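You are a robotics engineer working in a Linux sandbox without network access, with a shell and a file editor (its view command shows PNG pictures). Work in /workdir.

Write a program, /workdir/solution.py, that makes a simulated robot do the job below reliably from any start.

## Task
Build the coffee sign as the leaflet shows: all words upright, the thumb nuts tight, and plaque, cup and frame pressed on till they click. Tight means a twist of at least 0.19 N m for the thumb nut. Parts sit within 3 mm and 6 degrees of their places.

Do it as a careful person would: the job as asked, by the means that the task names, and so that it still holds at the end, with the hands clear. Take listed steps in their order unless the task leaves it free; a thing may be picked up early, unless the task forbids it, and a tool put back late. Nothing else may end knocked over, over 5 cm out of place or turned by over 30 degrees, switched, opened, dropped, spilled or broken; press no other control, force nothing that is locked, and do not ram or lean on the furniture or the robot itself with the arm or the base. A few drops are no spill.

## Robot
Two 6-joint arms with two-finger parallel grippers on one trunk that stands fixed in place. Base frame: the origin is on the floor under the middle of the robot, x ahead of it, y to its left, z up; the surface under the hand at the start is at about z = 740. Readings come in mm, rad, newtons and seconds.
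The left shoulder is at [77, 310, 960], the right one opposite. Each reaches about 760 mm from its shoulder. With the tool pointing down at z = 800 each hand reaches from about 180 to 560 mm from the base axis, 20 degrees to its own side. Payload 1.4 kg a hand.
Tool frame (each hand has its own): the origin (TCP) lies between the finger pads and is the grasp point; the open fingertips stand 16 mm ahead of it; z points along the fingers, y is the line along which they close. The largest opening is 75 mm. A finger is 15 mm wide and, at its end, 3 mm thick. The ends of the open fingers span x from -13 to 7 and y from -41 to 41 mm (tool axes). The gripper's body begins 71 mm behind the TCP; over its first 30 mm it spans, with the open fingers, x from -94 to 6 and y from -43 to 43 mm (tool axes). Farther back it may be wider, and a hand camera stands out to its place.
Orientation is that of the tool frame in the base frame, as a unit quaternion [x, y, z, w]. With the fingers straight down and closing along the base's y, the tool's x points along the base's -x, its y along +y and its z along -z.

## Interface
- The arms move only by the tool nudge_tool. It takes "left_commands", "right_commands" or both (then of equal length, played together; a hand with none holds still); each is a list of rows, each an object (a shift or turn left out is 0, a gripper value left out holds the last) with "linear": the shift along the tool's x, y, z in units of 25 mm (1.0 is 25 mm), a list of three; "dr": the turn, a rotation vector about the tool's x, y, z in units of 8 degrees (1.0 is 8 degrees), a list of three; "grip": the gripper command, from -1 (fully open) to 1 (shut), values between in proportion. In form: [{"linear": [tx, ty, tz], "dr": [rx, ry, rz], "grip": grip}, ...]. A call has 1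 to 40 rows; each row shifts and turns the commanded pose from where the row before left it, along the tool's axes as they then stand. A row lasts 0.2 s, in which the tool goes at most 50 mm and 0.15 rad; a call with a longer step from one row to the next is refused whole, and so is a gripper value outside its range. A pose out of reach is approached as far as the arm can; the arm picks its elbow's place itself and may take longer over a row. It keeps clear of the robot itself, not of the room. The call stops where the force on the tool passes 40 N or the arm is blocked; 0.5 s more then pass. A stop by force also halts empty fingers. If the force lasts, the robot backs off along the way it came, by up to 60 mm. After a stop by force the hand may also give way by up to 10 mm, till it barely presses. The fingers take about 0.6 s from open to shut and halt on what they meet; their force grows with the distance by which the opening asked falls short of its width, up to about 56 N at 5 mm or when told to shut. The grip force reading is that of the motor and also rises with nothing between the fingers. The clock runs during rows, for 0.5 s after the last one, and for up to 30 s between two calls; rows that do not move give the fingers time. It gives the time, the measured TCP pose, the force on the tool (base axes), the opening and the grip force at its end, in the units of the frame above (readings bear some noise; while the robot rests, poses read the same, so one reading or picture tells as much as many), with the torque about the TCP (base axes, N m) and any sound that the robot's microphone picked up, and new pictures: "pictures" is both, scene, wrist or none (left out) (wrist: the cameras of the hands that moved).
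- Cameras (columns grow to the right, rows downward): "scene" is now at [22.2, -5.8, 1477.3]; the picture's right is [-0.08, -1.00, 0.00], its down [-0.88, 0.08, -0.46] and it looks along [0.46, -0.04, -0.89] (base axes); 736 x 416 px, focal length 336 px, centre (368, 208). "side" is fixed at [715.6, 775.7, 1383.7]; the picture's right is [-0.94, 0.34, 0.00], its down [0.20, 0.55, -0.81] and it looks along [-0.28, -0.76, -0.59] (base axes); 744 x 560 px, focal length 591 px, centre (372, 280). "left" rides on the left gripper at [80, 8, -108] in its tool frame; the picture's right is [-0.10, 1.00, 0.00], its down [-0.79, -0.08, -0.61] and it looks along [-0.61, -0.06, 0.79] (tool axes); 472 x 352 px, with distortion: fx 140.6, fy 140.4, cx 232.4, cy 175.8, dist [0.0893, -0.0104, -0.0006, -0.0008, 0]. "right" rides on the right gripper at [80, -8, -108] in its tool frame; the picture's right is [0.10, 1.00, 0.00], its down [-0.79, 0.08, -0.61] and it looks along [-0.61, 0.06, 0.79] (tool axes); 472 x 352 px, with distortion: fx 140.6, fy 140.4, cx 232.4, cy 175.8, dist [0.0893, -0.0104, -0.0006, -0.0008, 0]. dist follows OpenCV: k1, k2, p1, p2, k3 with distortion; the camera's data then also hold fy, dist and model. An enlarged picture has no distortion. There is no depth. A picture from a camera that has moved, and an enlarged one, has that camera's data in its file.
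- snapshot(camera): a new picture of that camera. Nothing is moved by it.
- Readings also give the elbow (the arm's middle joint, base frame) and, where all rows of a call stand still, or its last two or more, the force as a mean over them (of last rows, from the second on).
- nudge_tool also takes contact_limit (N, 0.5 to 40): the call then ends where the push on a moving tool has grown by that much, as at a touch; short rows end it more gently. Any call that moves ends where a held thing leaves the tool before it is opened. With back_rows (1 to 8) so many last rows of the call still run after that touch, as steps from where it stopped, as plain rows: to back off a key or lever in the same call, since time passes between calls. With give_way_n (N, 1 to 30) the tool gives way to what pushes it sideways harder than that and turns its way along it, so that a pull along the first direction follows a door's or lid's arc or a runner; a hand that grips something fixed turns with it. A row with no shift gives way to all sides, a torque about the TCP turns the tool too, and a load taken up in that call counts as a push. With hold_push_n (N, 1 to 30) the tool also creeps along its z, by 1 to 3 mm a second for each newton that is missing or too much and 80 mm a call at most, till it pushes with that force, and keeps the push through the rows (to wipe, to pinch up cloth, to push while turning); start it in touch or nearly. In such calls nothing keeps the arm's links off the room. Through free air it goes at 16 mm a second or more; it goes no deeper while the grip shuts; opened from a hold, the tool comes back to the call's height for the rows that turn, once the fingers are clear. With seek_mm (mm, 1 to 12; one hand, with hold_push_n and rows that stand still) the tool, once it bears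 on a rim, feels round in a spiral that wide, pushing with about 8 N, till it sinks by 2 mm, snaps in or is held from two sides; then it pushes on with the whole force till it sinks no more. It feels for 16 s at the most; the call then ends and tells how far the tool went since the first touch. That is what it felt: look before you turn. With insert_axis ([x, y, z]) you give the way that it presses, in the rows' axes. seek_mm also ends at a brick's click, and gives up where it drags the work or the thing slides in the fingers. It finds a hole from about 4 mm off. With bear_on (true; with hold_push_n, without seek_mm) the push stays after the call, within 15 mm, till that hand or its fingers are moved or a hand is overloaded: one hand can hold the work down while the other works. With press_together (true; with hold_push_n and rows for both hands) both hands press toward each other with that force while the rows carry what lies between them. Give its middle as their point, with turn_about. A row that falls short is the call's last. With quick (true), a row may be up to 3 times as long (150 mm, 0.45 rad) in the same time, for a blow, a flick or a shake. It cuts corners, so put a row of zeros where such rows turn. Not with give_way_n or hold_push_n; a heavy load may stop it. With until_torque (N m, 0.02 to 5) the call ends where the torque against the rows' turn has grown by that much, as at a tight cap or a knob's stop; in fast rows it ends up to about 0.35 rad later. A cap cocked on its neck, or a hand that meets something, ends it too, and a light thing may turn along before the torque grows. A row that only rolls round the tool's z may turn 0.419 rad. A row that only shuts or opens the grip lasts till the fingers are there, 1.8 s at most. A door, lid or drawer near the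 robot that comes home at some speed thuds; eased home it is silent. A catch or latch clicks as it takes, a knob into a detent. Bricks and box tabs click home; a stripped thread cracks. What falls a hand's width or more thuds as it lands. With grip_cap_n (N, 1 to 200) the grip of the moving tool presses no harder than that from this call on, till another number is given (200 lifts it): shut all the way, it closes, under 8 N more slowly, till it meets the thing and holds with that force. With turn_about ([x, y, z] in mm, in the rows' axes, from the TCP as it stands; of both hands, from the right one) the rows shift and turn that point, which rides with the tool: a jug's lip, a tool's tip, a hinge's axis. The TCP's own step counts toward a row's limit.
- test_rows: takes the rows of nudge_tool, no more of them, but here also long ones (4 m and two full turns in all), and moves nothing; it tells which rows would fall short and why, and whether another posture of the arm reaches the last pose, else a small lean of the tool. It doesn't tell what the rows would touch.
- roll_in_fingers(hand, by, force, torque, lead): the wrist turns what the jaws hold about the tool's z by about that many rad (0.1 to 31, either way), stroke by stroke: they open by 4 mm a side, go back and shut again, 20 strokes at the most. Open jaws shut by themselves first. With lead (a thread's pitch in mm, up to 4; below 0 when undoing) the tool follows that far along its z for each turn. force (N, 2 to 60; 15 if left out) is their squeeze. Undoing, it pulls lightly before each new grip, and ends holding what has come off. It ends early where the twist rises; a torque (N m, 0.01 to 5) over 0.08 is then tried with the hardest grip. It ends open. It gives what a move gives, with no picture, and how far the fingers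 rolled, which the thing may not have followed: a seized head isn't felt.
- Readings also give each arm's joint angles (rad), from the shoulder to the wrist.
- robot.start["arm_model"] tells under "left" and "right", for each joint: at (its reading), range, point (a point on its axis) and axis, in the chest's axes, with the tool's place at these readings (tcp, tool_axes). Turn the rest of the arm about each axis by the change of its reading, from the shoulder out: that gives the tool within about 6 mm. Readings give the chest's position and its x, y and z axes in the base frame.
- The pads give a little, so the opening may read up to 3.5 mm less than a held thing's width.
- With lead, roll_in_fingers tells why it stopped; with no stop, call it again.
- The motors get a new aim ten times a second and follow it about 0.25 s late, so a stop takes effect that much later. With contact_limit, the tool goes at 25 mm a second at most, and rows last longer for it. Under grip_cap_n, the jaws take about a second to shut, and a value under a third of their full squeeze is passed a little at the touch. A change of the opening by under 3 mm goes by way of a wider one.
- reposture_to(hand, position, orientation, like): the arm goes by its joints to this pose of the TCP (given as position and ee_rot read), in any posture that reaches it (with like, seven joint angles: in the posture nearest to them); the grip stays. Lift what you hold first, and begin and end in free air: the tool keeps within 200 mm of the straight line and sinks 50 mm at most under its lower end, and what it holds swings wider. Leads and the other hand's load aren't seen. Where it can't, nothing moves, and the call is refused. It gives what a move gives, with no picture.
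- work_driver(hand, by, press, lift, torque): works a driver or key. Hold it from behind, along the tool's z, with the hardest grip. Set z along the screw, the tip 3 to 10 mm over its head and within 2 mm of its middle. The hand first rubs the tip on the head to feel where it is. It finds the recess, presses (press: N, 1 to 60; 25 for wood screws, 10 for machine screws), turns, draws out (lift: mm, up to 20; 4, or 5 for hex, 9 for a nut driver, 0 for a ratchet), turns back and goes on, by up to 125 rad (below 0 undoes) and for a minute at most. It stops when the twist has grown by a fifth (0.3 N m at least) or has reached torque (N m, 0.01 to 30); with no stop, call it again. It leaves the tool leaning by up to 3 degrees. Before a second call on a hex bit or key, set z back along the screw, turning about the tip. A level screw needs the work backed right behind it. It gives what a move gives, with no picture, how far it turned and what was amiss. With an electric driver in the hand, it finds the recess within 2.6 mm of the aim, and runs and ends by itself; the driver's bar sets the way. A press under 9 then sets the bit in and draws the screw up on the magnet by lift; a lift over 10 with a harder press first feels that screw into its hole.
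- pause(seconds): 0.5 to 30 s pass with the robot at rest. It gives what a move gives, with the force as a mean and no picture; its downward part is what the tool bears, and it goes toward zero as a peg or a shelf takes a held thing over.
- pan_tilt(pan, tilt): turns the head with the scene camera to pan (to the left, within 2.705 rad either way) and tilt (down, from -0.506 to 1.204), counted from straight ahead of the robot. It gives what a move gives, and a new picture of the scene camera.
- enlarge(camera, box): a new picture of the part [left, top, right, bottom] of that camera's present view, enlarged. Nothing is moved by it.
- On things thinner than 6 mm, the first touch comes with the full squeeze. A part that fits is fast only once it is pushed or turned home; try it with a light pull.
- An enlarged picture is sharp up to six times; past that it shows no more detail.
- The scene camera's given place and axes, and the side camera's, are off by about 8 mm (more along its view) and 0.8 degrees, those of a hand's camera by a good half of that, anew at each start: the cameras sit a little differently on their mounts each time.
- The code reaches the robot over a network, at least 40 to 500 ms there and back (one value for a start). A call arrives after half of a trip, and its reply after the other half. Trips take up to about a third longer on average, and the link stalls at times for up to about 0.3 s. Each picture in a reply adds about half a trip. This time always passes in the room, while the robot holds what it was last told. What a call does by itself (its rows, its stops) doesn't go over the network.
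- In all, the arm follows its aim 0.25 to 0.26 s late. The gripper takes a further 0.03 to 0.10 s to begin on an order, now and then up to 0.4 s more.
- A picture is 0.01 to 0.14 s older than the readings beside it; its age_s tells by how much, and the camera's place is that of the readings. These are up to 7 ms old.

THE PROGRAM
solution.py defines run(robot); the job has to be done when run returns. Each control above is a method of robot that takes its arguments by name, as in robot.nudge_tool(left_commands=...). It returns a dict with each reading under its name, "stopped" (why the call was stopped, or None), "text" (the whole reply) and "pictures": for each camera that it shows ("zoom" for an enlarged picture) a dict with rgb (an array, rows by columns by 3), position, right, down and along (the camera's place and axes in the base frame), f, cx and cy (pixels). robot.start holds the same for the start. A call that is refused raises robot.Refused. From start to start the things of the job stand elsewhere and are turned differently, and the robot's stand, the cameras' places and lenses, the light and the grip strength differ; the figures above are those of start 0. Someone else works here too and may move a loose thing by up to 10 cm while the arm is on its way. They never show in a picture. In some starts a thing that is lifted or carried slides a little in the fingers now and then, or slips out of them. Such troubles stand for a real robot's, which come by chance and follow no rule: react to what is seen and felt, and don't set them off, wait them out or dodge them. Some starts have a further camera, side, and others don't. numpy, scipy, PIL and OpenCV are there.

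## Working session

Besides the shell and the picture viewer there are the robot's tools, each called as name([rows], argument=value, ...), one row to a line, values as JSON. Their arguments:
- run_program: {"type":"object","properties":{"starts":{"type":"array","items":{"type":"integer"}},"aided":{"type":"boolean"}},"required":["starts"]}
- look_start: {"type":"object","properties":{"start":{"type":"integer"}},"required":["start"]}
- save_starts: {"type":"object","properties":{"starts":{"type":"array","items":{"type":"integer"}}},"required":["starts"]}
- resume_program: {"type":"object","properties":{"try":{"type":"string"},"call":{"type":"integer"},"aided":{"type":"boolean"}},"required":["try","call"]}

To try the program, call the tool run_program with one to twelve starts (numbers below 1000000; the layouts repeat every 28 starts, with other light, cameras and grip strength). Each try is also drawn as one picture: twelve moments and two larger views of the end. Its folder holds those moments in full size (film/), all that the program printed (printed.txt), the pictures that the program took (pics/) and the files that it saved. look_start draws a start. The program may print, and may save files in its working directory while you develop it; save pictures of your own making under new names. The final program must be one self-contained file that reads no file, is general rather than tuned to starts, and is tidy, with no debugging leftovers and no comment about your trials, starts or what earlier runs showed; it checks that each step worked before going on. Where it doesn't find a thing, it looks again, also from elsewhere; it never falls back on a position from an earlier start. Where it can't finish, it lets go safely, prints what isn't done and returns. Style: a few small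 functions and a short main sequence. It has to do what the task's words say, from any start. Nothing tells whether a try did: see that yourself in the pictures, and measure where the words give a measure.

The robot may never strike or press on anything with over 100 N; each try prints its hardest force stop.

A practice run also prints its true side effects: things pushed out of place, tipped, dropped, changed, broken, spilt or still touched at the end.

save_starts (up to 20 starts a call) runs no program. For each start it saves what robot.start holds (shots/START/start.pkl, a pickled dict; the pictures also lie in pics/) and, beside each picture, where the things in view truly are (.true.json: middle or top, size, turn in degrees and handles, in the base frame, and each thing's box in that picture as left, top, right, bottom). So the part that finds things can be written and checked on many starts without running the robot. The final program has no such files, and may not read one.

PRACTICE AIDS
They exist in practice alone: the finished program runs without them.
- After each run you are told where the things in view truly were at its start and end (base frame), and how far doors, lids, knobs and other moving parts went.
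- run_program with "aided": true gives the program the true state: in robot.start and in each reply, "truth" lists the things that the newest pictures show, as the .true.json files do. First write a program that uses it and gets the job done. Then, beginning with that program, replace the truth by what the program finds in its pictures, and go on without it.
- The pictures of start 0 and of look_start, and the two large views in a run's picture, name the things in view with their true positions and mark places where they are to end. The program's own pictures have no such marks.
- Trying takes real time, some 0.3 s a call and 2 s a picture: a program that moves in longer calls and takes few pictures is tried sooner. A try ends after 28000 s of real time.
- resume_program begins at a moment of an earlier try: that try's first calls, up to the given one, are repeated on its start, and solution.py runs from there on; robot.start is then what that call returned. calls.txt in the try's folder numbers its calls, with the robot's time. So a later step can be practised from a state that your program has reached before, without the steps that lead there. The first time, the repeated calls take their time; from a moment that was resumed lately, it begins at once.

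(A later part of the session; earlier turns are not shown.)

run_program(starts=[176,177,178,179,180,181,182,183,184,185,186,187])

```text
start 176: the program ran to its end; ended at 443 s after 208 calls; force stops 0; side effects: none; picture: runs/043_start176/film.png
truly, at the start (base frame, mm): sign board middle [444.0, 61.0, 758.0], turned -96.0 degrees; letter tag middle [539.0, 260.0, 745.0], turned -90.0 degrees; letter tag middle [320.0, 468.0, 745.0], turned -95.0 degrees; letter tag middle [596.0, 397.0, 745.0], turned -74.0 degrees; long frame rail middle [458.0, -124.0, 747.0], turned 175.0 degrees; short frame rail middle [481.0, -230.0, 747.0], turned -95.0 degrees; long frame rail middle [496.0, -186.0, 747.0], turned 3.0 degrees; short frame rail middle [550.0, -293.0, 747.0], turned 99.0 degrees; word plaque middle [274.0, 109.0, 747.0], turned -68.0 degrees; cup ornament middle [347.0, -326.0, 747.0], turned 63.0 degrees; thumb nut middle [296.0, 278.0, 747.0], turned 26.0 degrees; thumb nut middle [360.0, 340.0, 747.0], turned -103.0 degrees; thumb nut middle [506.0, 346.0, 747.0], turned 74.0 degrees; leaflet middle [727.0, 116.0, 873.0], turned -87.0 degrees; partition wall middle [331.0, -443.0, 783.0], turned -90.0 degrees; end wall middle [386.0, -443.0, 787.0], turned -90.0 degrees
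truly, at the end (base frame, mm): sign board middle [444.0, 61.0, 758.0], turned -96.0 degrees; letter tag middle [470.0, 137.0, 759.0], turned -96.0 degrees; letter tag middle [463.0, 59.0, 759.0], turned -96.0 degrees; letter tag middle [521.0, 373.0, 755.0], turned -79.0 degrees; long frame rail middle [458.0, -124.0, 747.0], turned 175.0 degrees; short frame rail middle [481.0, -230.0, 747.0], turned -95.0 degrees; long frame rail middle [496.0, -186.0, 747.0], turned 3.0 degrees; short frame rail middle [550.0, -293.0, 747.0], turned 99.0 degrees; word plaque middle [274.0, 109.0, 747.0], turned -68.0 degrees; cup ornament middle [347.0, -326.0, 747.0], turned 63.0 degrees; thumb nut middle [296.0, 278.0, 747.0], turned 26.0 degrees; thumb nut middle [360.0, 340.0, 747.0], turned -103.0 degrees; thumb nut middle [505.0, 346.0, 747.0], turned 70.0 degrees; partition wall middle [331.0, -443.0, 783.0], turned -90.0 degrees; porch railing middle [331.0, -557.0, 767.0], turned -90.0 degrees; model bed middle [281.0, -675.0, 758.0], turned -95.0 degrees
Mishap: the EE tag slipped out of the fingers.
Mishap: the EE tag is not where it should be.
Mishap: the EE tag is not where it should be.
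Mishap: the EE tag is not where it should be.
Mishap: the EE tag is not where it should be.
Mishap: the EE tag is not where it should be.
Not done: EE tag, CO nut, FF nut, EE nut, cup, plaque, upper rail, lower rail, left rail, right rail.

start 177: the program ran to its end; ended at 2741 s after 1214 calls; force stops 0; side effects: none; picture: runs/043_start177/film.png
truly, at the start (base frame, mm): sign board middle [578.0, -49.0, 758.0], turned -87.0 degrees; letter tag middle [499.0, 182.0, 745.0], turned 95.0 degrees; letter tag middle [520.0, 370.0, 745.0], turned -8.0 degrees; letter tag middle [558.0, 260.0, 745.0], turned -89.0 degrees; long frame rail middle [491.0, -224.0, 747.0], turned -2.0 degrees; short frame rail middle [409.0, -380.0, 747.0], turned 94.0 degrees; long frame rail middle [481.0, -290.0, 747.0], turned -4.0 degrees; short frame rail middle [685.0, -381.0, 747.0], turned -76.0 degrees; word plaque middle [367.0, -29.0, 747.0], turned -99.0 degrees; cup ornament middle [410.0, -151.0, 747.0], turned -90.0 degrees; thumb nut middle [392.0, 189.0, 747.0], turned -173.0 degrees; thumb nut middle [598.0, 345.0, 747.0], turned -134.0 degrees; thumb nut middle [625.0, 198.0, 747.0], turned -160.0 degrees
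truly, at the end (base frame, mm): sign board middle [435.0, -53.0, 758.0], turned -91.0 degrees; letter tag middle [456.0, 24.0, 759.0], turned -92.0 degrees; letter tag middle [454.0, -53.0, 759.0], turned -91.0 degrees; letter tag middle [452.0, -131.0, 759.0], turned -91.0 degrees; long frame rail middle [528.0, -55.0, 761.0], turned 89.0 degrees; short frame rail middle [432.0, -185.0, 761.0], turned 88.0 degrees; long frame rail middle [343.0, -51.0, 761.0], turned 89.0 degrees; short frame rail middle [438.0, 80.0, 761.0], turned -91.0 degrees; word plaque middle [374.0, -19.0, 761.0], turned -91.0 degrees; cup ornament middle [371.0, -132.0, 761.0], turned -91.0 degrees; thumb nut middle [490.0, -132.0, 772.0], turned 46.0 degrees; thumb nut middle [494.0, 24.0, 772.0], turned 106.0 degrees; thumb nut middle [492.0, -54.0, 772.0], turned 137.0 degrees; partition wall middle [431.0, -543.0, 783.0], turned -90.0 degrees; porch railing middle [431.0, -657.0, 767.0], turned -90.0 degrees; end wall middle [486.0, -543.0, 787.0], turned -90.0 degrees
The sign is built.

start 178: the program ran to its end; ended at 2905 s after 1377 calls; force stops 0; side effects: none; picture: runs/043_start178/film.png
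truly, at the start (base frame, mm): sign board middle [557.0, 72.0, 758.0], turned -93.0 degrees; letter tag middle [554.0, 268.0, 745.0], turned -95.0 degrees; letter tag middle [704.0, 435.0, 745.0], turned 156.0 degrees; letter tag middle [550.0, 358.0, 745.0], turned -106.0 degrees; long frame rail middle [535.0, -114.0, 747.0], turned 8.0 degrees; short frame rail middle [334.0, -52.0, 747.0], turned -17.0 degrees; long frame rail middle [503.0, -189.0, 747.0], turned 6.0 degrees; short frame rail middle [535.0, -340.0, 747.0], turned 99.0 degrees; word plaque middle [410.0, 264.0, 747.0], turned 178.0 degrees; cup ornament middle [470.0, -243.0, 747.0], turned -179.0 degrees; thumb nut middle [341.0, 488.0, 747.0], turned -24.0 degrees; thumb nut middle [366.0, 94.0, 747.0], turned -68.0 degrees; thumb nut middle [417.0, 336.0, 747.0], turned 23.0 degrees; partition wall middle [431.0, -443.0, 783.0], turned -90.0 degrees; end wall middle [486.0, -443.0, 787.0], turned -90.0 degrees
truly, at the end (base frame, mm): sign board middle [457.0, 58.0, 758.0], turned -115.0 degrees; letter tag middle [506.0, 121.0, 759.0], turned -115.0 degrees; letter tag middle [473.0, 50.0, 759.0], turned -115.0 degrees; letter tag middle [441.0, -20.0, 759.0], turned -115.0 degrees; long frame rail middle [373.0, 97.0, 761.0], turned -115.0 degrees; short frame rail middle [512.0, 179.0, 761.0], turned 65.0 degrees; long frame rail middle [541.0, 20.0, 761.0], turned 65.0 degrees; short frame rail middle [402.0, -62.0, 761.0], turned 65.0 degrees; word plaque middle [414.0, 113.0, 761.0], turned -115.0 degrees; cup ornament middle [366.0, 10.0, 761.0], turned -115.0 degrees; thumb nut middle [508.0, 34.0, 772.0], turned -123.0 degrees; thumb nut middle [541.0, 105.0, 772.0], turned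 -149.0 degrees; thumb nut middle [476.0, -36.0, 772.0], turned 23.0 degrees; partition wall middle [431.0, -443.0, 783.0], turned -90.0 degrees; porch railing middle [431.0, -557.0, 767.0], turned -90.0 degrees; model bed middle [381.0, -675.0, 758.0], turned -95.0 degrees
The sign is built.

start 179: the program ran to its end; ended at 2892 s after 1370 calls; force stops 0; side effects: none; picture: runs/043_start179/film.png
truly, at the start (base frame, mm): sign board middle [471.0, 18.0, 758.0], turned -82.0 degrees; letter tag middle [439.0, 272.0, 745.0], turned -91.0 degrees; letter tag middle [309.0, 379.0, 745.0], turned -57.0 degrees; letter tag middle [638.0, 302.0, 745.0], turned 72.0 degrees; long frame rail middle [436.0, -214.0, 747.0], turned -6.0 degrees; short frame rail middle [435.0, -277.0, 747.0], turned -82.0 degrees; long frame rail middle [421.0, -354.0, 747.0], turned -6.0 degrees; short frame rail middle [257.0, -224.0, 747.0], turned 5.0 degrees; word plaque middle [305.0, -49.0, 747.0], turned -83.0 degrees; cup ornament middle [285.0, 118.0, 747.0], turned 101.0 degrees; thumb nut middle [287.0, 181.0, 747.0], turned -144.0 degrees; thumb nut middle [574.0, 218.0, 747.0], turned -105.0 degrees; thumb nut middle [286.0, 270.0, 747.0], turned 97.0 degrees
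truly, at the end (base frame, mm): sign board middle [449.0, 5.0, 758.0], turned -93.0 degrees; letter tag middle [473.0, 82.0, 759.0], turned -93.0 degrees; letter tag middle [468.0, 4.0, 759.0], turned -93.0 degrees; letter tag middle [464.0, -73.0, 759.0], turned -93.0 degrees; long frame rail middle [542.0, 1.0, 761.0], turned 87.0 degrees; short frame rail middle [443.0, -127.0, 761.0], turned -93.0 degrees; long frame rail middle [357.0, 10.0, 761.0], turned 87.0 degrees; short frame rail middle [456.0, 138.0, 761.0], turned 87.0 degrees; word plaque middle [389.0, 41.0, 761.0], turned -93.0 degrees; cup ornament middle [383.0, -72.0, 761.0], turned -93.0 degrees; thumb nut middle [502.0, -75.0, 772.0], turned 63.0 degrees; thumb nut middle [506.0, 3.0, 772.0], turned 97.0 degrees; thumb nut middle [510.0, 80.0, 772.0], turned -132.0 degrees; partition wall middle [331.0, -493.0, 783.0], turned -90.0 degrees; porch railing middle [331.0, -607.0, 767.0], turned -90.0 degrees; end wall middle [386.0, -493.0, 787.0], turned -90.0 degrees
The sign is built.

start 180: the program ran to its end; ended at 2705 s after 1224 calls; force stops 0; side effects: none; picture: runs/043_start180/film.png
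truly, at the start (base frame, mm): sign board middle [528.0, -32.0, 758.0], turned -78.0 degrees; letter tag middle [558.0, 188.0, 745.0], turned -68.0 degrees; letter tag middle [601.0, 348.0, 745.0], turned -179.0 degrees; letter tag middle [417.0, 323.0, 745.0], turned 19.0 degrees; long frame rail middle [588.0, -403.0, 747.0], turned -177.0 degrees; short frame rail middle [419.0, -295.0, 747.0], turned -83.0 degrees; long frame rail middle [479.0, -244.0, 747.0], turned 0.0 degrees; short frame rail middle [623.0, -324.0, 747.0], turned -104.0 degrees; word plaque middle [349.0, 74.0, 747.0], turned 107.0 degrees; cup ornament middle [323.0, 174.0, 747.0], turned 167.0 degrees; thumb nut middle [407.0, 234.0, 747.0], turned 177.0 degrees; thumb nut middle [478.0, 443.0, 747.0], turned 43.0 degrees; thumb nut middle [416.0, 179.0, 747.0], turned 18.0 degrees; partition wall middle [431.0, -493.0, 783.0], turned -90.0 degrees
truly, at the end (base frame, mm): sign board middle [428.0, -35.0, 758.0], turned -86.0 degrees; letter tag middle [442.0, 43.0, 759.0], turned -86.0 degrees; letter tag middle [447.0, -34.0, 759.0], turned -86.0 degrees; letter tag middle [451.0, -112.0, 759.0], turned -86.0 degrees; long frame rail middle [520.0, -29.0, 761.0], turned -86.0 degrees; short frame rail middle [436.0, -168.0, 761.0], turned -87.0 degrees; long frame rail middle [336.0, -41.0, 761.0], turned 94.0 degrees; short frame rail middle [419.0, 97.0, 761.0], turned -86.0 degrees; word plaque middle [364.0, -7.0, 761.0], turned -87.0 degrees; cup ornament middle [371.0, -120.0, 761.0], turned -86.0 degrees; thumb nut middle [485.0, -32.0, 772.0], turned 57.0 degrees; thumb nut middle [490.0, -110.0, 772.0], turned -85.0 degrees; thumb nut middle [480.0, 46.0, 772.0], turned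 53.0 degrees; partition wall middle [431.0, -493.0, 783.0], turned -90.0 degrees; porch railing middle [431.0, -607.0, 767.0], turned -90.0 degrees; model bed middle [381.0, -725.0, 758.0], turned -95.0 degrees
The sign is built.

start 181: the program ran to its end; ended at 3038 s after 1299 calls; force stops 0; side effects: none; picture: runs/043_start181/film.png
truly, at the start (base frame, mm): sign board middle [520.0, -71.0, 758.0], turned -94.0 degrees; letter tag middle [513.0, 124.0, 745.0], turned -93.0 degrees; letter tag middle [426.0, 325.0, 745.0], turned 118.0 degrees; letter tag middle [503.0, 217.0, 745.0], turned -87.0 degrees; long frame rail middle [427.0, -256.0, 747.0], turned 3.0 degrees; short frame rail middle [495.0, -383.0, 747.0], turned -93.0 degrees; long frame rail middle [500.0, -316.0, 747.0], turned 4.0 degrees; short frame rail middle [378.0, -455.0, 747.0], turned -64.0 degrees; word plaque middle [301.0, 101.0, 747.0], turned 97.0 degrees; cup ornament middle [343.0, -69.0, 747.0], turned 14.0 degrees; thumb nut middle [407.0, 162.0, 747.0], turned 86.0 degrees; thumb nut middle [339.0, -209.0, 747.0], turned 145.0 degrees; thumb nut middle [389.0, 210.0, 747.0], turned 14.0 degrees; partition wall middle [381.0, -593.0, 783.0], turned -90.0 degrees; end wall middle [436.0, -593.0, 787.0], turned -90.0 degrees
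truly, at the end (base frame, mm): sign board middle [441.0, -73.0, 758.0], turned -91.0 degrees; letter tag middle [461.0, 4.0, 759.0], turned -91.0 degrees; letter tag middle [460.0, -74.0, 759.0], turned -91.0 degrees; letter tag middle [459.0, -152.0, 759.0], turned -91.0 degrees; long frame rail middle [534.0, -74.0, 761.0], turned 89.0 degrees; short frame rail middle [443.0, 59.0, 761.0], turned -91.0 degrees; long frame rail middle [349.0, -72.0, 761.0], turned 89.0 degrees; short frame rail middle [439.0, -205.0, 761.0], turned -91.0 degrees; word plaque middle [380.0, -40.0, 761.0], turned -91.0 degrees; cup ornament middle [378.0, -153.0, 761.0], turned -91.0 degrees; thumb nut middle [498.0, -74.0, 772.0], turned -14.0 degrees; thumb nut middle [497.0, -152.0, 772.0], turned 54.0 degrees; thumb nut middle [500.0, 4.0, 772.0], turned -43.0 degrees; partition wall middle [381.0, -593.0, 783.0], turned -90.0 degrees; end wall middle [436.0, -593.0, 787.0], turned -90.0 degrees; porch railing middle [381.0, -707.0, 767.0], turned -90.0 degrees
The sign is built.

start 182: the program ran to its end; ended at 3074 s after 1388 calls; force stops 0; side effects: none; picture: runs/043_start182/film.png
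truly, at the start (base frame, mm): sign board middle [536.0, 42.0, 758.0], turned -103.0 degrees; letter tag middle [429.0, 409.0, 745.0], turned -144.0 degrees; letter tag middle [614.0, 437.0, 745.0], turned -96.0 degrees; letter tag middle [569.0, 299.0, 745.0], turned -94.0 degrees; long frame rail middle [551.0, -179.0, 747.0], turned 1.0 degrees; short frame rail middle [640.0, -317.0, 747.0], turned -97.0 degrees; long frame rail middle [578.0, -229.0, 747.0], turned -2.0 degrees; short frame rail middle [437.0, -331.0, 747.0], turned 60.0 degrees; word plaque middle [361.0, 65.0, 747.0], turned 75.0 degrees; cup ornament middle [351.0, -117.0, 747.0], turned 148.0 degrees; thumb nut middle [663.0, 359.0, 747.0], turned 102.0 degrees; thumb nut middle [435.0, 275.0, 747.0], turned -33.0 degrees; thumb nut middle [361.0, 223.0, 747.0], turned 139.0 degrees
truly, at the end (base frame, mm): sign board middle [435.0, 20.0, 758.0], turned -120.0 degrees; letter tag middle [490.0, 77.0, 759.0], turned -120.0 degrees; letter tag middle [451.0, 10.0, 759.0], turned -120.0 degrees; letter tag middle [413.0, -57.0, 759.0], turned -120.0 degrees; long frame rail middle [355.0, 66.0, 761.0], turned 60.0 degrees; short frame rail middle [501.0, 134.0, 761.0], turned -120.0 degrees; long frame rail middle [515.0, -27.0, 761.0], turned 60.0 degrees; short frame rail middle [368.0, -95.0, 761.0], turned 60.0 degrees; word plaque middle [397.0, 79.0, 761.0], turned -120.0 degrees; cup ornament middle [340.0, -19.0, 761.0], turned -120.0 degrees; thumb nut middle [445.0, -76.0, 772.0], turned -14.0 degrees; thumb nut middle [523.0, 59.0, 772.0], turned -14.0 degrees; thumb nut middle [484.0, -9.0, 772.0], turned -9.0 degrees; partition wall middle [431.0, -493.0, 783.0], turned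 -90.0 degrees; porch railing middle [431.0, -607.0, 767.0], turned -90.0 degrees; model bed middle [381.0, -725.0, 758.0], turned -95.0 degrees
Mishap: the EE nut slipped out of the fingers.
Mishap: the FF tag slipped out of the fingers.
Mishap: no hand can get at the cup.
The sign is built.

start 183: the program ran to its end; ended at 2793 s after 1167 calls; force stops 0; side effects: none; picture: runs/043_start183/film.png
truly, at the start (base frame, mm): sign board middle [585.0, -137.0, 758.0], turned -77.0 degrees; letter tag middle [567.0, 78.0, 745.0], turned -86.0 degrees; letter tag middle [534.0, 276.0, 745.0], turned -75.0 degrees; letter tag middle [581.0, 168.0, 745.0], turned -91.0 degrees; long frame rail middle [556.0, -338.0, 747.0], turned -2.0 degrees; short frame rail middle [613.0, -429.0, 747.0], turned -82.0 degrees; long frame rail middle [561.0, -377.0, 747.0], turned -1.0 degrees; short frame rail middle [542.0, -534.0, 747.0], turned 63.0 degrees; word plaque middle [391.0, -49.0, 747.0], turned -94.0 degrees; cup ornament middle [426.0, -439.0, 747.0], turned -49.0 degrees; thumb nut middle [648.0, 295.0, 747.0], turned -102.0 degrees; thumb nut middle [471.0, 63.0, 747.0], turned -50.0 degrees; thumb nut middle [487.0, 177.0, 747.0], turned -38.0 degrees
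truly, at the end (base frame, mm): sign board middle [440.0, -151.0, 758.0], turned -88.0 degrees; letter tag middle [457.0, -73.0, 759.0], turned -89.0 degrees; letter tag middle [459.0, -151.0, 759.0], turned -88.0 degrees; letter tag middle [462.0, -229.0, 759.0], turned -89.0 degrees; long frame rail middle [532.0, -149.0, 761.0], turned 92.0 degrees; short frame rail middle [444.0, -284.0, 761.0], turned -89.0 degrees; long frame rail middle [347.0, -154.0, 761.0], turned 92.0 degrees; short frame rail middle [436.0, -19.0, 761.0], turned 92.0 degrees; word plaque middle [377.0, -121.0, 761.0], turned -89.0 degrees; cup ornament middle [380.0, -234.0, 761.0], turned -89.0 degrees; thumb nut middle [494.0, -72.0, 772.0], turned 171.0 degrees; thumb nut middle [499.0, -228.0, 772.0], turned 168.0 degrees; thumb nut middle [497.0, -150.0, 772.0], turned -160.0 degrees; partition wall middle [481.0, -643.0, 783.0], turned -90.0 degrees
Mishap: the CO tag is not where it should be.
The sign is built.

start 184: the program ran to its end; ended at 2497 s after 1192 calls; force stops 0; side effects: none; picture: runs/043_start184/film.png
truly, at the start (base frame, mm): sign board middle [501.0, -129.0, 758.0], turned -94.0 degrees; letter tag middle [431.0, 84.0, 745.0], turned -90.0 degrees; letter tag middle [653.0, 202.0, 745.0], turned 116.0 degrees; letter tag middle [520.0, 199.0, 745.0], turned 91.0 degrees; long frame rail middle [442.0, -334.0, 747.0], turned -1.0 degrees; short frame rail middle [473.0, -426.0, 747.0], turned -89.0 degrees; long frame rail middle [496.0, -381.0, 747.0], turned -2.0 degrees; short frame rail middle [469.0, -526.0, 747.0], turned 97.0 degrees; word plaque middle [329.0, -40.0, 747.0], turned -121.0 degrees; cup ornament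 middle [321.0, -430.0, 747.0], turned -180.0 degrees; thumb nut middle [302.0, 104.0, 747.0], turned -64.0 degrees; thumb nut middle [344.0, -142.0, 747.0], turned -64.0 degrees; thumb nut middle [454.0, 265.0, 747.0], turned 33.0 degrees
truly, at the end (base frame, mm): sign board middle [436.0, -121.0, 758.0], turned -96.0 degrees; letter tag middle [463.0, -45.0, 759.0], turned -96.0 degrees; letter tag middle [455.0, -123.0, 759.0], turned -96.0 degrees; letter tag middle [447.0, -200.0, 759.0], turned -96.0 degrees; long frame rail middle [344.0, -111.0, 761.0], turned 84.0 degrees; short frame rail middle [422.0, -253.0, 761.0], turned -96.0 degrees; long frame rail middle [528.0, -130.0, 761.0], turned 84.0 degrees; short frame rail middle [450.0, 11.0, 761.0], turned 84.0 degrees; word plaque middle [378.0, -83.0, 761.0], turned -96.0 degrees; cup ornament middle [366.0, -195.0, 761.0], turned -96.0 degrees; thumb nut middle [485.0, -204.0, 772.0], turned -166.0 degrees; thumb nut middle [493.0, -127.0, 772.0], turned -166.0 degrees; thumb nut middle [501.0, -49.0, 772.0], turned 134.0 degrees; partition wall middle [381.0, -643.0, 783.0], turned -90.0 degrees; end wall middle [436.0, -643.0, 787.0], turned -90.0 degrees; porch railing middle [381.0, -757.0, 767.0], turned -90.0 degrees
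The sign is built.

start 185: the program ran to its end; ended at 2504 s after 1187 calls; force stops 0; side effects: none; picture: runs/043_start185/film.png
truly, at the start (base frame, mm): sign board middle [548.0, -87.0, 758.0], turned -97.0 degrees; letter tag middle [545.0, 111.0, 745.0], turned -86.0 degrees; letter tag middle [693.0, 278.0, 745.0], turned 128.0 degrees; letter tag middle [543.0, 231.0, 745.0], turned -109.0 degrees; long frame rail middle [488.0, -271.0, 747.0], turned -1.0 degrees; short frame rail middle [412.0, -401.0, 747.0], turned 79.0 degrees; long frame rail middle [524.0, -329.0, 747.0], turned 0.0 degrees; short frame rail middle [708.0, -439.0, 747.0], turned 84.0 degrees; word plaque middle [360.0, 198.0, 747.0], turned -107.0 degrees; cup ornament middle [363.0, -135.0, 747.0], turned -88.0 degrees; thumb nut middle [372.0, 303.0, 747.0], turned -20.0 degrees; thumb nut middle [387.0, -51.0, 747.0], turned 118.0 degrees; thumb nut middle [432.0, 118.0, 747.0], turned 29.0 degrees
truly, at the end (base frame, mm): sign board middle [442.0, -83.0, 758.0], turned -94.0 degrees; letter tag middle [466.0, -6.0, 759.0], turned -94.0 degrees; letter tag middle [461.0, -84.0, 759.0], turned -94.0 degrees; letter tag middle [456.0, -162.0, 759.0], turned -94.0 degrees; long frame rail middle [350.0, -77.0, 761.0], turned 86.0 degrees; short frame rail middle [434.0, -215.0, 761.0], turned 86.0 degrees; long frame rail middle [535.0, -89.0, 761.0], turned 86.0 degrees; short frame rail middle [451.0, 50.0, 761.0], turned -94.0 degrees; word plaque middle [383.0, -47.0, 761.0], turned -94.0 degrees; cup ornament middle [375.0, -159.0, 761.0], turned -94.0 degrees; thumb nut middle [505.0, -9.0, 772.0], turned -140.0 degrees; thumb nut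 middle [499.0, -87.0, 772.0], turned 108.0 degrees; thumb nut middle [494.0, -164.0, 772.0], turned -44.0 degrees; partition wall middle [431.0, -593.0, 783.0], turned -90.0 degrees; end wall middle [486.0, -593.0, 787.0], turned -90.0 degrees; porch railing middle [431.0, -707.0, 767.0], turned -90.0 degrees
Mishap: the left rail slipped out of the fingers.
The sign is built.

start 186: the program ran to its end; ended at 2470 s after 1215 calls; force stops 0; side effects: none; picture: runs/043_start186/film.png
truly, at the start (base frame, mm): sign board middle [547.0, -78.0, 758.0], turned -94.0 degrees; letter tag middle [596.0, 122.0, 745.0], turned -83.0 degrees; letter tag middle [395.0, 322.0, 745.0], turned -118.0 degrees; letter tag middle [612.0, 206.0, 745.0], turned -92.0 degrees; long frame rail middle [515.0, -281.0, 747.0], turned 5.0 degrees; short frame rail middle [492.0, -380.0, 747.0], turned -94.0 degrees; long frame rail middle [464.0, -328.0, 747.0], turned -2.0 degrees; short frame rail middle [610.0, -472.0, 747.0], turned 123.0 degrees; word plaque middle [375.0, 9.0, 747.0], turned 58.0 degrees; cup ornament middle [346.0, -223.0, 747.0], turned 19.0 degrees; thumb nut middle [347.0, 223.0, 747.0], turned -155.0 degrees; thumb nut middle [427.0, 118.0, 747.0], turned 144.0 degrees; thumb nut middle [359.0, 169.0, 747.0], turned -110.0 degrees; partition wall middle [431.0, -593.0, 783.0], turned -90.0 degrees; end wall middle [486.0, -593.0, 787.0], turned -90.0 degrees
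truly, at the end (base frame, mm): sign board middle [437.0, -67.0, 758.0], turned -87.0 degrees; letter tag middle [452.0, 11.0, 759.0], turned -88.0 degrees; letter tag middle [455.0, -66.0, 759.0], turned -87.0 degrees; letter tag middle [459.0, -144.0, 759.0], turned -87.0 degrees; long frame rail middle [344.0, -71.0, 761.0], turned 92.0 degrees; short frame rail middle [442.0, -199.0, 761.0], turned -88.0 degrees; long frame rail middle [529.0, -63.0, 761.0], turned 93.0 degrees; short frame rail middle [431.0, 65.0, 761.0], turned 92.0 degrees; word plaque middle [373.0, -38.0, 761.0], turned -88.0 degrees; cup ornament middle [378.0, -151.0, 761.0], turned -88.0 degrees; thumb nut middle [490.0, 14.0, 772.0], turned 55.0 degrees; thumb nut middle [493.0, -64.0, 772.0], turned 24.0 degrees; thumb nut middle [497.0, -142.0, 772.0], turned 50.0 degrees; partition wall middle [431.0, -593.0, 783.0], turned -90.0 degrees; end wall middle [486.0, -593.0, 787.0], turned -90.0 degrees; porch railing middle [431.0, -707.0, 767.0], turned -90.0 degrees
Mishap: the cup is not where it should be.
The sign is built.

start 187: the program ran to its end; ended at 2530 s after 1262 calls; force stops 0; side effects: none; picture: runs/043_start187/film.png
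truly, at the start (base frame, mm): sign board middle [556.0, 50.0, 758.0], turned -94.0 degrees; letter tag middle [565.0, 257.0, 745.0], turned 93.0 degrees; letter tag middle [534.0, 408.0, 745.0], turned -55.0 degrees; letter tag middle [654.0, 366.0, 745.0], turned 162.0 degrees; long frame rail middle [515.0, -131.0, 747.0], turned 2.0 degrees; short frame rail middle [423.0, -232.0, 747.0], turned -91.0 degrees; long frame rail middle [550.0, -187.0, 747.0], turned -5.0 degrees; short frame rail middle [524.0, -293.0, 747.0], turned 78.0 degrees; word plaque middle [367.0, 216.0, 747.0], turned -126.0 degrees; cup ornament middle [395.0, 2.0, 747.0], turned 119.0 degrees; thumb nut middle [436.0, 394.0, 747.0], turned 1.0 degrees; thumb nut middle [452.0, 247.0, 747.0], turned -46.0 degrees; thumb nut middle [632.0, 463.0, 747.0], turned -100.0 degrees; partition wall middle [431.0, -443.0, 783.0], turned -90.0 degrees; end wall middle [486.0, -443.0, 787.0], turned -90.0 degrees; porch railing middle [431.0, -557.0, 767.0], turned -90.0 degrees
truly, at the end (base frame, mm): sign board middle [445.0, 35.0, 758.0], turned -113.0 degrees; letter tag middle [493.0, 99.0, 759.0], turned -114.0 degrees; letter tag middle [462.0, 27.0, 759.0], turned -113.0 degrees; letter tag middle [431.0, -44.0, 759.0], turned -114.0 degrees; long frame rail middle [360.0, 72.0, 761.0], turned 67.0 degrees; short frame rail middle [393.0, -86.0, 761.0], turned -114.0 degrees; long frame rail middle [530.0, -2.0, 761.0], turned 67.0 degrees; short frame rail middle [498.0, 157.0, 761.0], turned -114.0 degrees; word plaque middle [401.0, 89.0, 761.0], turned -113.0 degrees; cup ornament middle [356.0, -14.0, 761.0], turned -114.0 degrees; thumb nut middle [529.0, 84.0, 772.0],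 turned 26.0 degrees; thumb nut middle [498.0, 13.0, 772.0], turned 86.0 degrees; thumb nut middle [467.0, -59.0, 772.0], turned 146.0 degrees; partition wall middle [431.0, -443.0, 783.0], turned -90.0 degrees; porch railing middle [431.0, -557.0, 767.0], turned -90.0 degrees; model bed middle [381.0, -675.0, 758.0], turned -95.0 degrees
The sign is built.
```

View /workdir/runs/043_start176/film.png

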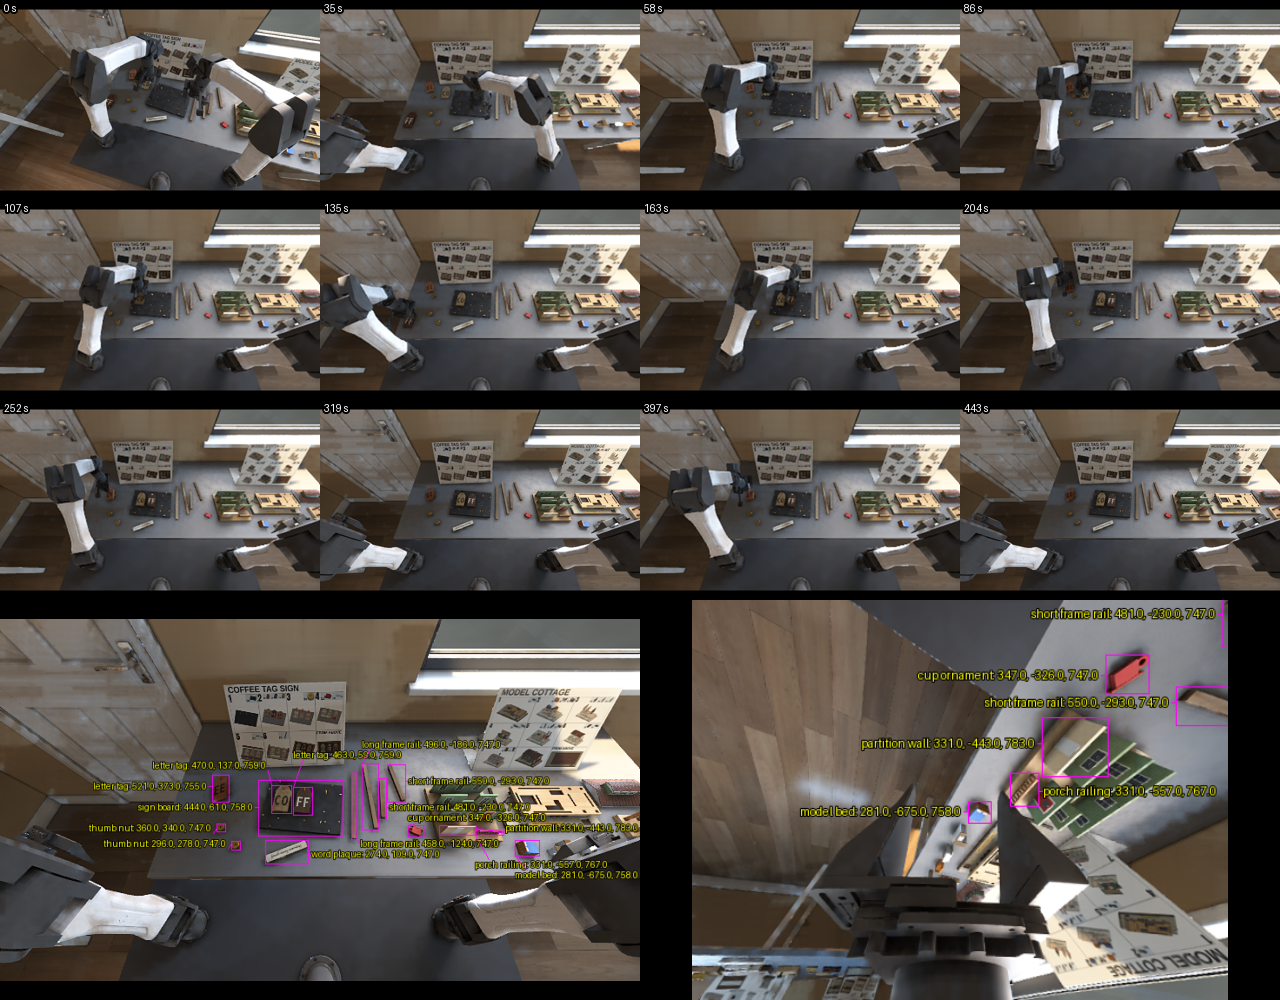

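```bash
cd /workdir && tools/lg 043_start176 | tail -90 | cut -c1-200; ls runs/043_start176 runs/043_start176/dbg | tail -60
```

```text
 perched NUT_ON_RIM 0.48 True [453.53 142.1 764.3 -1.55 0.34 -22.79]
 perched NUT_ON_RIM 0.16 True [494.24 68.35 769.27 -20.81 -26.16 -48.18]
 find 3 [('NUT', 0.9, 359.0, 337.0, 5.0), ('NUT', 0.85, 296.0, 275.0, 46.0), ('NUT_ON_RIM', 0.58, 455.0, 40.0, -99.0), ('NUT_ON_RIM', 0.57, 457.0, 65.0, -101.0)]
 head [4.17 -3.07 -5.26 0.04 -0.09 -0.34] #41 board:0.89 CO tag:0.91 FF tag:0.93
fetch EE tag 1.98 5.94 7.92
reach EE tag left [524.56 374.27 -80.22] [-0. -24.46] -29.0
 poor [0.36, 0.36, 0.34]
 look left #42 [0.9 -0.45 -0.7 0.07 0.03 0.03] EE tag:0.38
MISHAP the EE tag is not where it should be
 find 1 [('BOARD', 0.9, 446.0, 59.0, -95.0)]
 head [3.26 -3.14 -5.04 0.04 -0.03 -0.44] board:0.89 CO tag:0.89 FF tag:0.93
 perched TAG 0.51 False [445.56 57.72 763.41 4.35 -3.61 84.8 ]
 perched TAG 0.6 False [437.89 108.75 763.56 1.08 0.55 174.7 ]
 perched TAG 0.24 True [445.37 82.27 764.56 0.8 -1.12 145.15]
 perched TAG 0.38 True [467.35 106.51 763.98 0.81 7.04 174.41]
 perched TAG 0.47 False [436.04 84.32 764.63 1.61 -1.34 -4.83]
 perched TAG 0.25 True [439.3 127.58 764.09 -0.97 0.69 -5.48]
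 find 1 [('TAG', 0.51, 524.0, 374.0, -80.0)]
 tags [[0.0, -0.41, 0.37]]
 perched LONG_RAIL 0.22 True [339.02 67.17 739.78 -3.48 -0.32 84.23]
 perched LONG_RAIL 0.28 True [336.63 41.85 740.2 -0.42 -2.26 85.57]
 perched LONG_RAIL 0.31 True [341.33 96.9 740.1 -0.96 -1.18 85.05]
 perched LONG_RAIL 0.22 True [339.02 67.16 739.77 -3.59 -0.34 84.23]
 perched LONG_RAIL 0.27 True [343.64 121.44 740.12 -1.54 -1.89 85.11]
 perched LONG_RAIL 0.2 True [331.67 -13.27 740.03 -0.3 -1. 85.24]
 find 2 [('LONG_RAIL', 0.69, 462.0, -127.0, 176.0), ('LONG_RAIL', 0.7, 501.0, -189.0, 3.0), ('LONG_RAIL', 0.46, 486.0, -175.0, 3.0)]
 find 1 [('PLAQUE', 0.98, 275.0, 104.0, -67.0)]
 ink [4.7290907, 5.342893]
 perched SHORT_RAIL 0.37 True [425.67 -181.21 751.1 -26.02 1.63 3.25]
 perched SHORT_RAIL 0.83 True [485.45 -233.01 740.06 0.3 -1.88 175.2 ]
 perched SHORT_RAIL 0.44 False [539.57 -172.92 750.05 -19.23 -4.78 3.85]
 perched SHORT_RAIL 0.52 False [487.42 -175.61 751.08 -18.77 -1.9 3.64]
 perched SHORT_RAIL 0.52 False [445.58 -178.43 751. -19.86 -1.17 3.62]
 perched SHORT_RAIL 0.16 True [466.04 -223.05 745.49 4.48 -31.63 167.06]
 find 2 [('SHORT_RAIL', 0.81, 486.0, -233.0, 175.0), ('SHORT_RAIL', 0.75, 556.0, -295.0, 10.0)]
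 find 1 [('CUP', 0.81, 350.0, -332.0, 64.0)]
 perched NUT_ON_RIM 0.52 True [451.22 117.06 764.34 -2.62 0.61 -25.71]
 perched NUT_ON_RIM 0.7 True [457.12 64.91 764.17 1.66 -0.6 -99.9 ]
 perched NUT_ON_RIM 0.7 True [454.71 39.97 764.28 2.09 -1.18 -99.41]
 perched NUT 0.52 True [256.99 132.91 753.65 1.6 1.74 132.42]
 perched NUT_ON_RIM 0.49 True [453.26 141.96 764.29 -1.5 0.43 -22.44]
 perched NUT_ON_RIM 0.42 False [494.57 63.57 764.39 0.01 0.1 -47.31]
 find 3 [('NUT', 0.9, 358.0, 336.0, 5.0), ('NUT', 0.85, 295.0, 274.0, 44.0), ('NUT_ON_RIM', 0.58, 455.0, 40.0, -99.0), ('NUT_ON_RIM', 0.58, 457.0, 65.0, -100.0)]
 head [5.13 -3.08 -5.18 0.05 -0.15 -0.42] #43 board:0.89 CO tag:0.91 FF tag:0.93
fetch EE tag 0.53 4.8 6.4
reach EE tag left [524.02 374.19 -80.18] [-0. -22.82] -20.0
 poor [0.42, 0.41, 0.41]
 look left #44 [0.93 -0.54 -0.18 0.16 0.09 -0.03] EE tag:0.44
MISHAP the EE tag is not where it should be
 find 1 [('BOARD', 0.89, 446.0, 58.0, -95.0)]
 head [4.17 -3.28 -5. 0.04 -0.08 -0.53] board:0.89 CO tag:0.89 FF tag:0.93
 perched TAG 0.51 False [444.77 57.53 763.32 4.71 -2.28 85.01]
 perched TAG 0.6 False [437.81 108.53 763.54 1.07 0.54 174.8 ]
 perched TAG 0.39 True [467.59 106.31 764.05 -0.49 7.36 174.21]
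 perched TAG 0.47 False [436.07 84.11 764.6 1.68 -1.43 -4.76]
 perched TAG 0.47 False [435.98 84.1 764.64 1.58 -1.35 -4.73]
 perched TAG 0.4 True [482.27 53.29 772.6 10.69 -4.32 -95.26]
 find 1 [('TAG', 0.51, 523.0, 374.0, -80.0)]
 tags [[0.0, -0.42, 0.37]]
 perched LONG_RAIL 0.28 True [336.69 41.43 740.28 -0.7 -2.85 85.73]
 perched LONG_RAIL 0.24 True [339.01 66.75 739.79 -3.88 -0.34 84.27]
 perched LONG_RAIL 0.32 True [341.28 96.38 740.11 -1.34 -1.04 85. ]
 perched LONG_RAIL 0.28 True [343.07 115.65 740.15 -1.84 -1.74 85.07]
 perched LONG_RAIL 0.38 False [336.07 16.85 748.66 -32.51 -31.79 81.01]
 perched LONG_RAIL 0.19 True [331.6 -18.89 740.03 -0.44 -1.41 85.53]
 find 2 [('LONG_RAIL', 0.67, 462.0, -127.0, 176.0), ('LONG_RAIL', 0.7, 501.0, -189.0, 3.0)]
 find 1 [('PLAQUE', 0.97, 275.0, 104.0, -67.0)]
 ink [4.7265024, 5.3433084]
 perched SHORT_RAIL 0.83 True [485.97 -233.15 740.07 0.29 -1.95 175.29]
 perched SHORT_RAIL 0.49 False [425.64 -179.55 750.06 -17.79 2.82 2.96]
 perched SHORT_RAIL 0.39 False [531.71 -174.41 751.9 -24.21 -1.13 3.25]
 perched SHORT_RAIL 0.54 False [481.55 -176.19 751.06 -18.89 -1.8 3.75]
 perched SHORT_RAIL 0.39 False [445.67 -179.61 751.65 -24.08 -0.51 3.58]
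 perched SHORT_RAIL 0.35 True [470.67 -216.78 739.8 -0.09 -5.35 175.36]
 find 2 [('SHORT_RAIL', 0.81, 486.0, -233.0, 175.0), ('SHORT_RAIL', 0.75, 557.0, -295.0, 10.0)]
 perched CUP 0.52 True [332.57 -113.35 753.8 -2.47 7.17 176.43]
 perched CUP 0.4 True [253.13 151.83 753.48 0.95 -0.62 -67.19]
 perched CUP 0.34 False [368.95 -188.74 753.85 -20.04 -1.96 3.44]
 perched CUP 0.34 True [495.31 352.03 750.33 0.56 2.3 11.54]
 perched CUP 0.32 True [455.82 144.77 764.45 -0.61 -1.2 -107.02]
 perched CUP 0.33 True [501.17 380.61 750.31 -2.44 0.85 11.94]
 find 1 [('CUP', 0.8, 350.0, -333.0, 64.0)]
 perched NUT_ON_RIM 0.52 True [451.09 116.87 764.34 -2.64 0.64 -25.61]
 perched NUT_ON_RIM 0.7 True [457.27 64.66 764.17 1.83 -0.99 -100.21]
 perched NUT 0.49 True [256.88 132.26 753.64 2.19 1.61 130.27]
 perched NUT_ON_RIM 0.7 True [454.8 39.8 764.27 2.16 -1.24 -98.95]
 perched NUT_ON_RIM 0.44 True [504.98 383.56 750.36 1.07 -0.29 -11.05]
 perched NUT_ON_RIM 0.48 True [453.27 141.76 764.32 -1.43 0.31 -22.52]
 find 3 [('NUT', 0.89, 358.0, 336.0, 5.0), ('NUT', 0.86, 295.0, 274.0, 43.0), ('NUT_ON_RIM', 0.58, 455.0, 40.0, -99.0), ('NUT_ON_RIM', 0.58, 457.0, 65.0, -100.0)]
 head [6.03 -3.24 -5.15 0.05 -0.2 -0.51] #45 board:0.89 CO tag:0.91 FF tag:0.92
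028a.jpg
028b.jpg
029.pkl
029a.jpg
030.pkl
030a.jpg
031.pkl
031a.jpg
032a.jpg
032b.jpg
032c.jpg
032d.jpg
032e.jpg
032f.jpg
033.pkl
033a.jpg
034.pkl
034a.jpg
035a.jpg
035b.jpg
035c.jpg
035d.jpg
035e.jpg
035f.jpg
036.pkl
036a.jpg
037.pkl
037a.jpg
038a.jpg
038b.jpg
038c.jpg
038d.jpg
038e.jpg
038f.jpg
039.pkl
039a.jpg
040.pkl
040a.jpg
041a.jpg
041b.jpg
041c.jpg
041d.jpg
041e.jpg
041f.jpg
042.pkl
042a.jpg
043a.jpg
043b.jpg
043c.jpg
043d.jpg
043e.jpg
043f.jpg
044.pkl
044a.jpg
045a.jpg
045b.jpg
045c.jpg
045d.jpg
045e.jpg
045f.jpg
```

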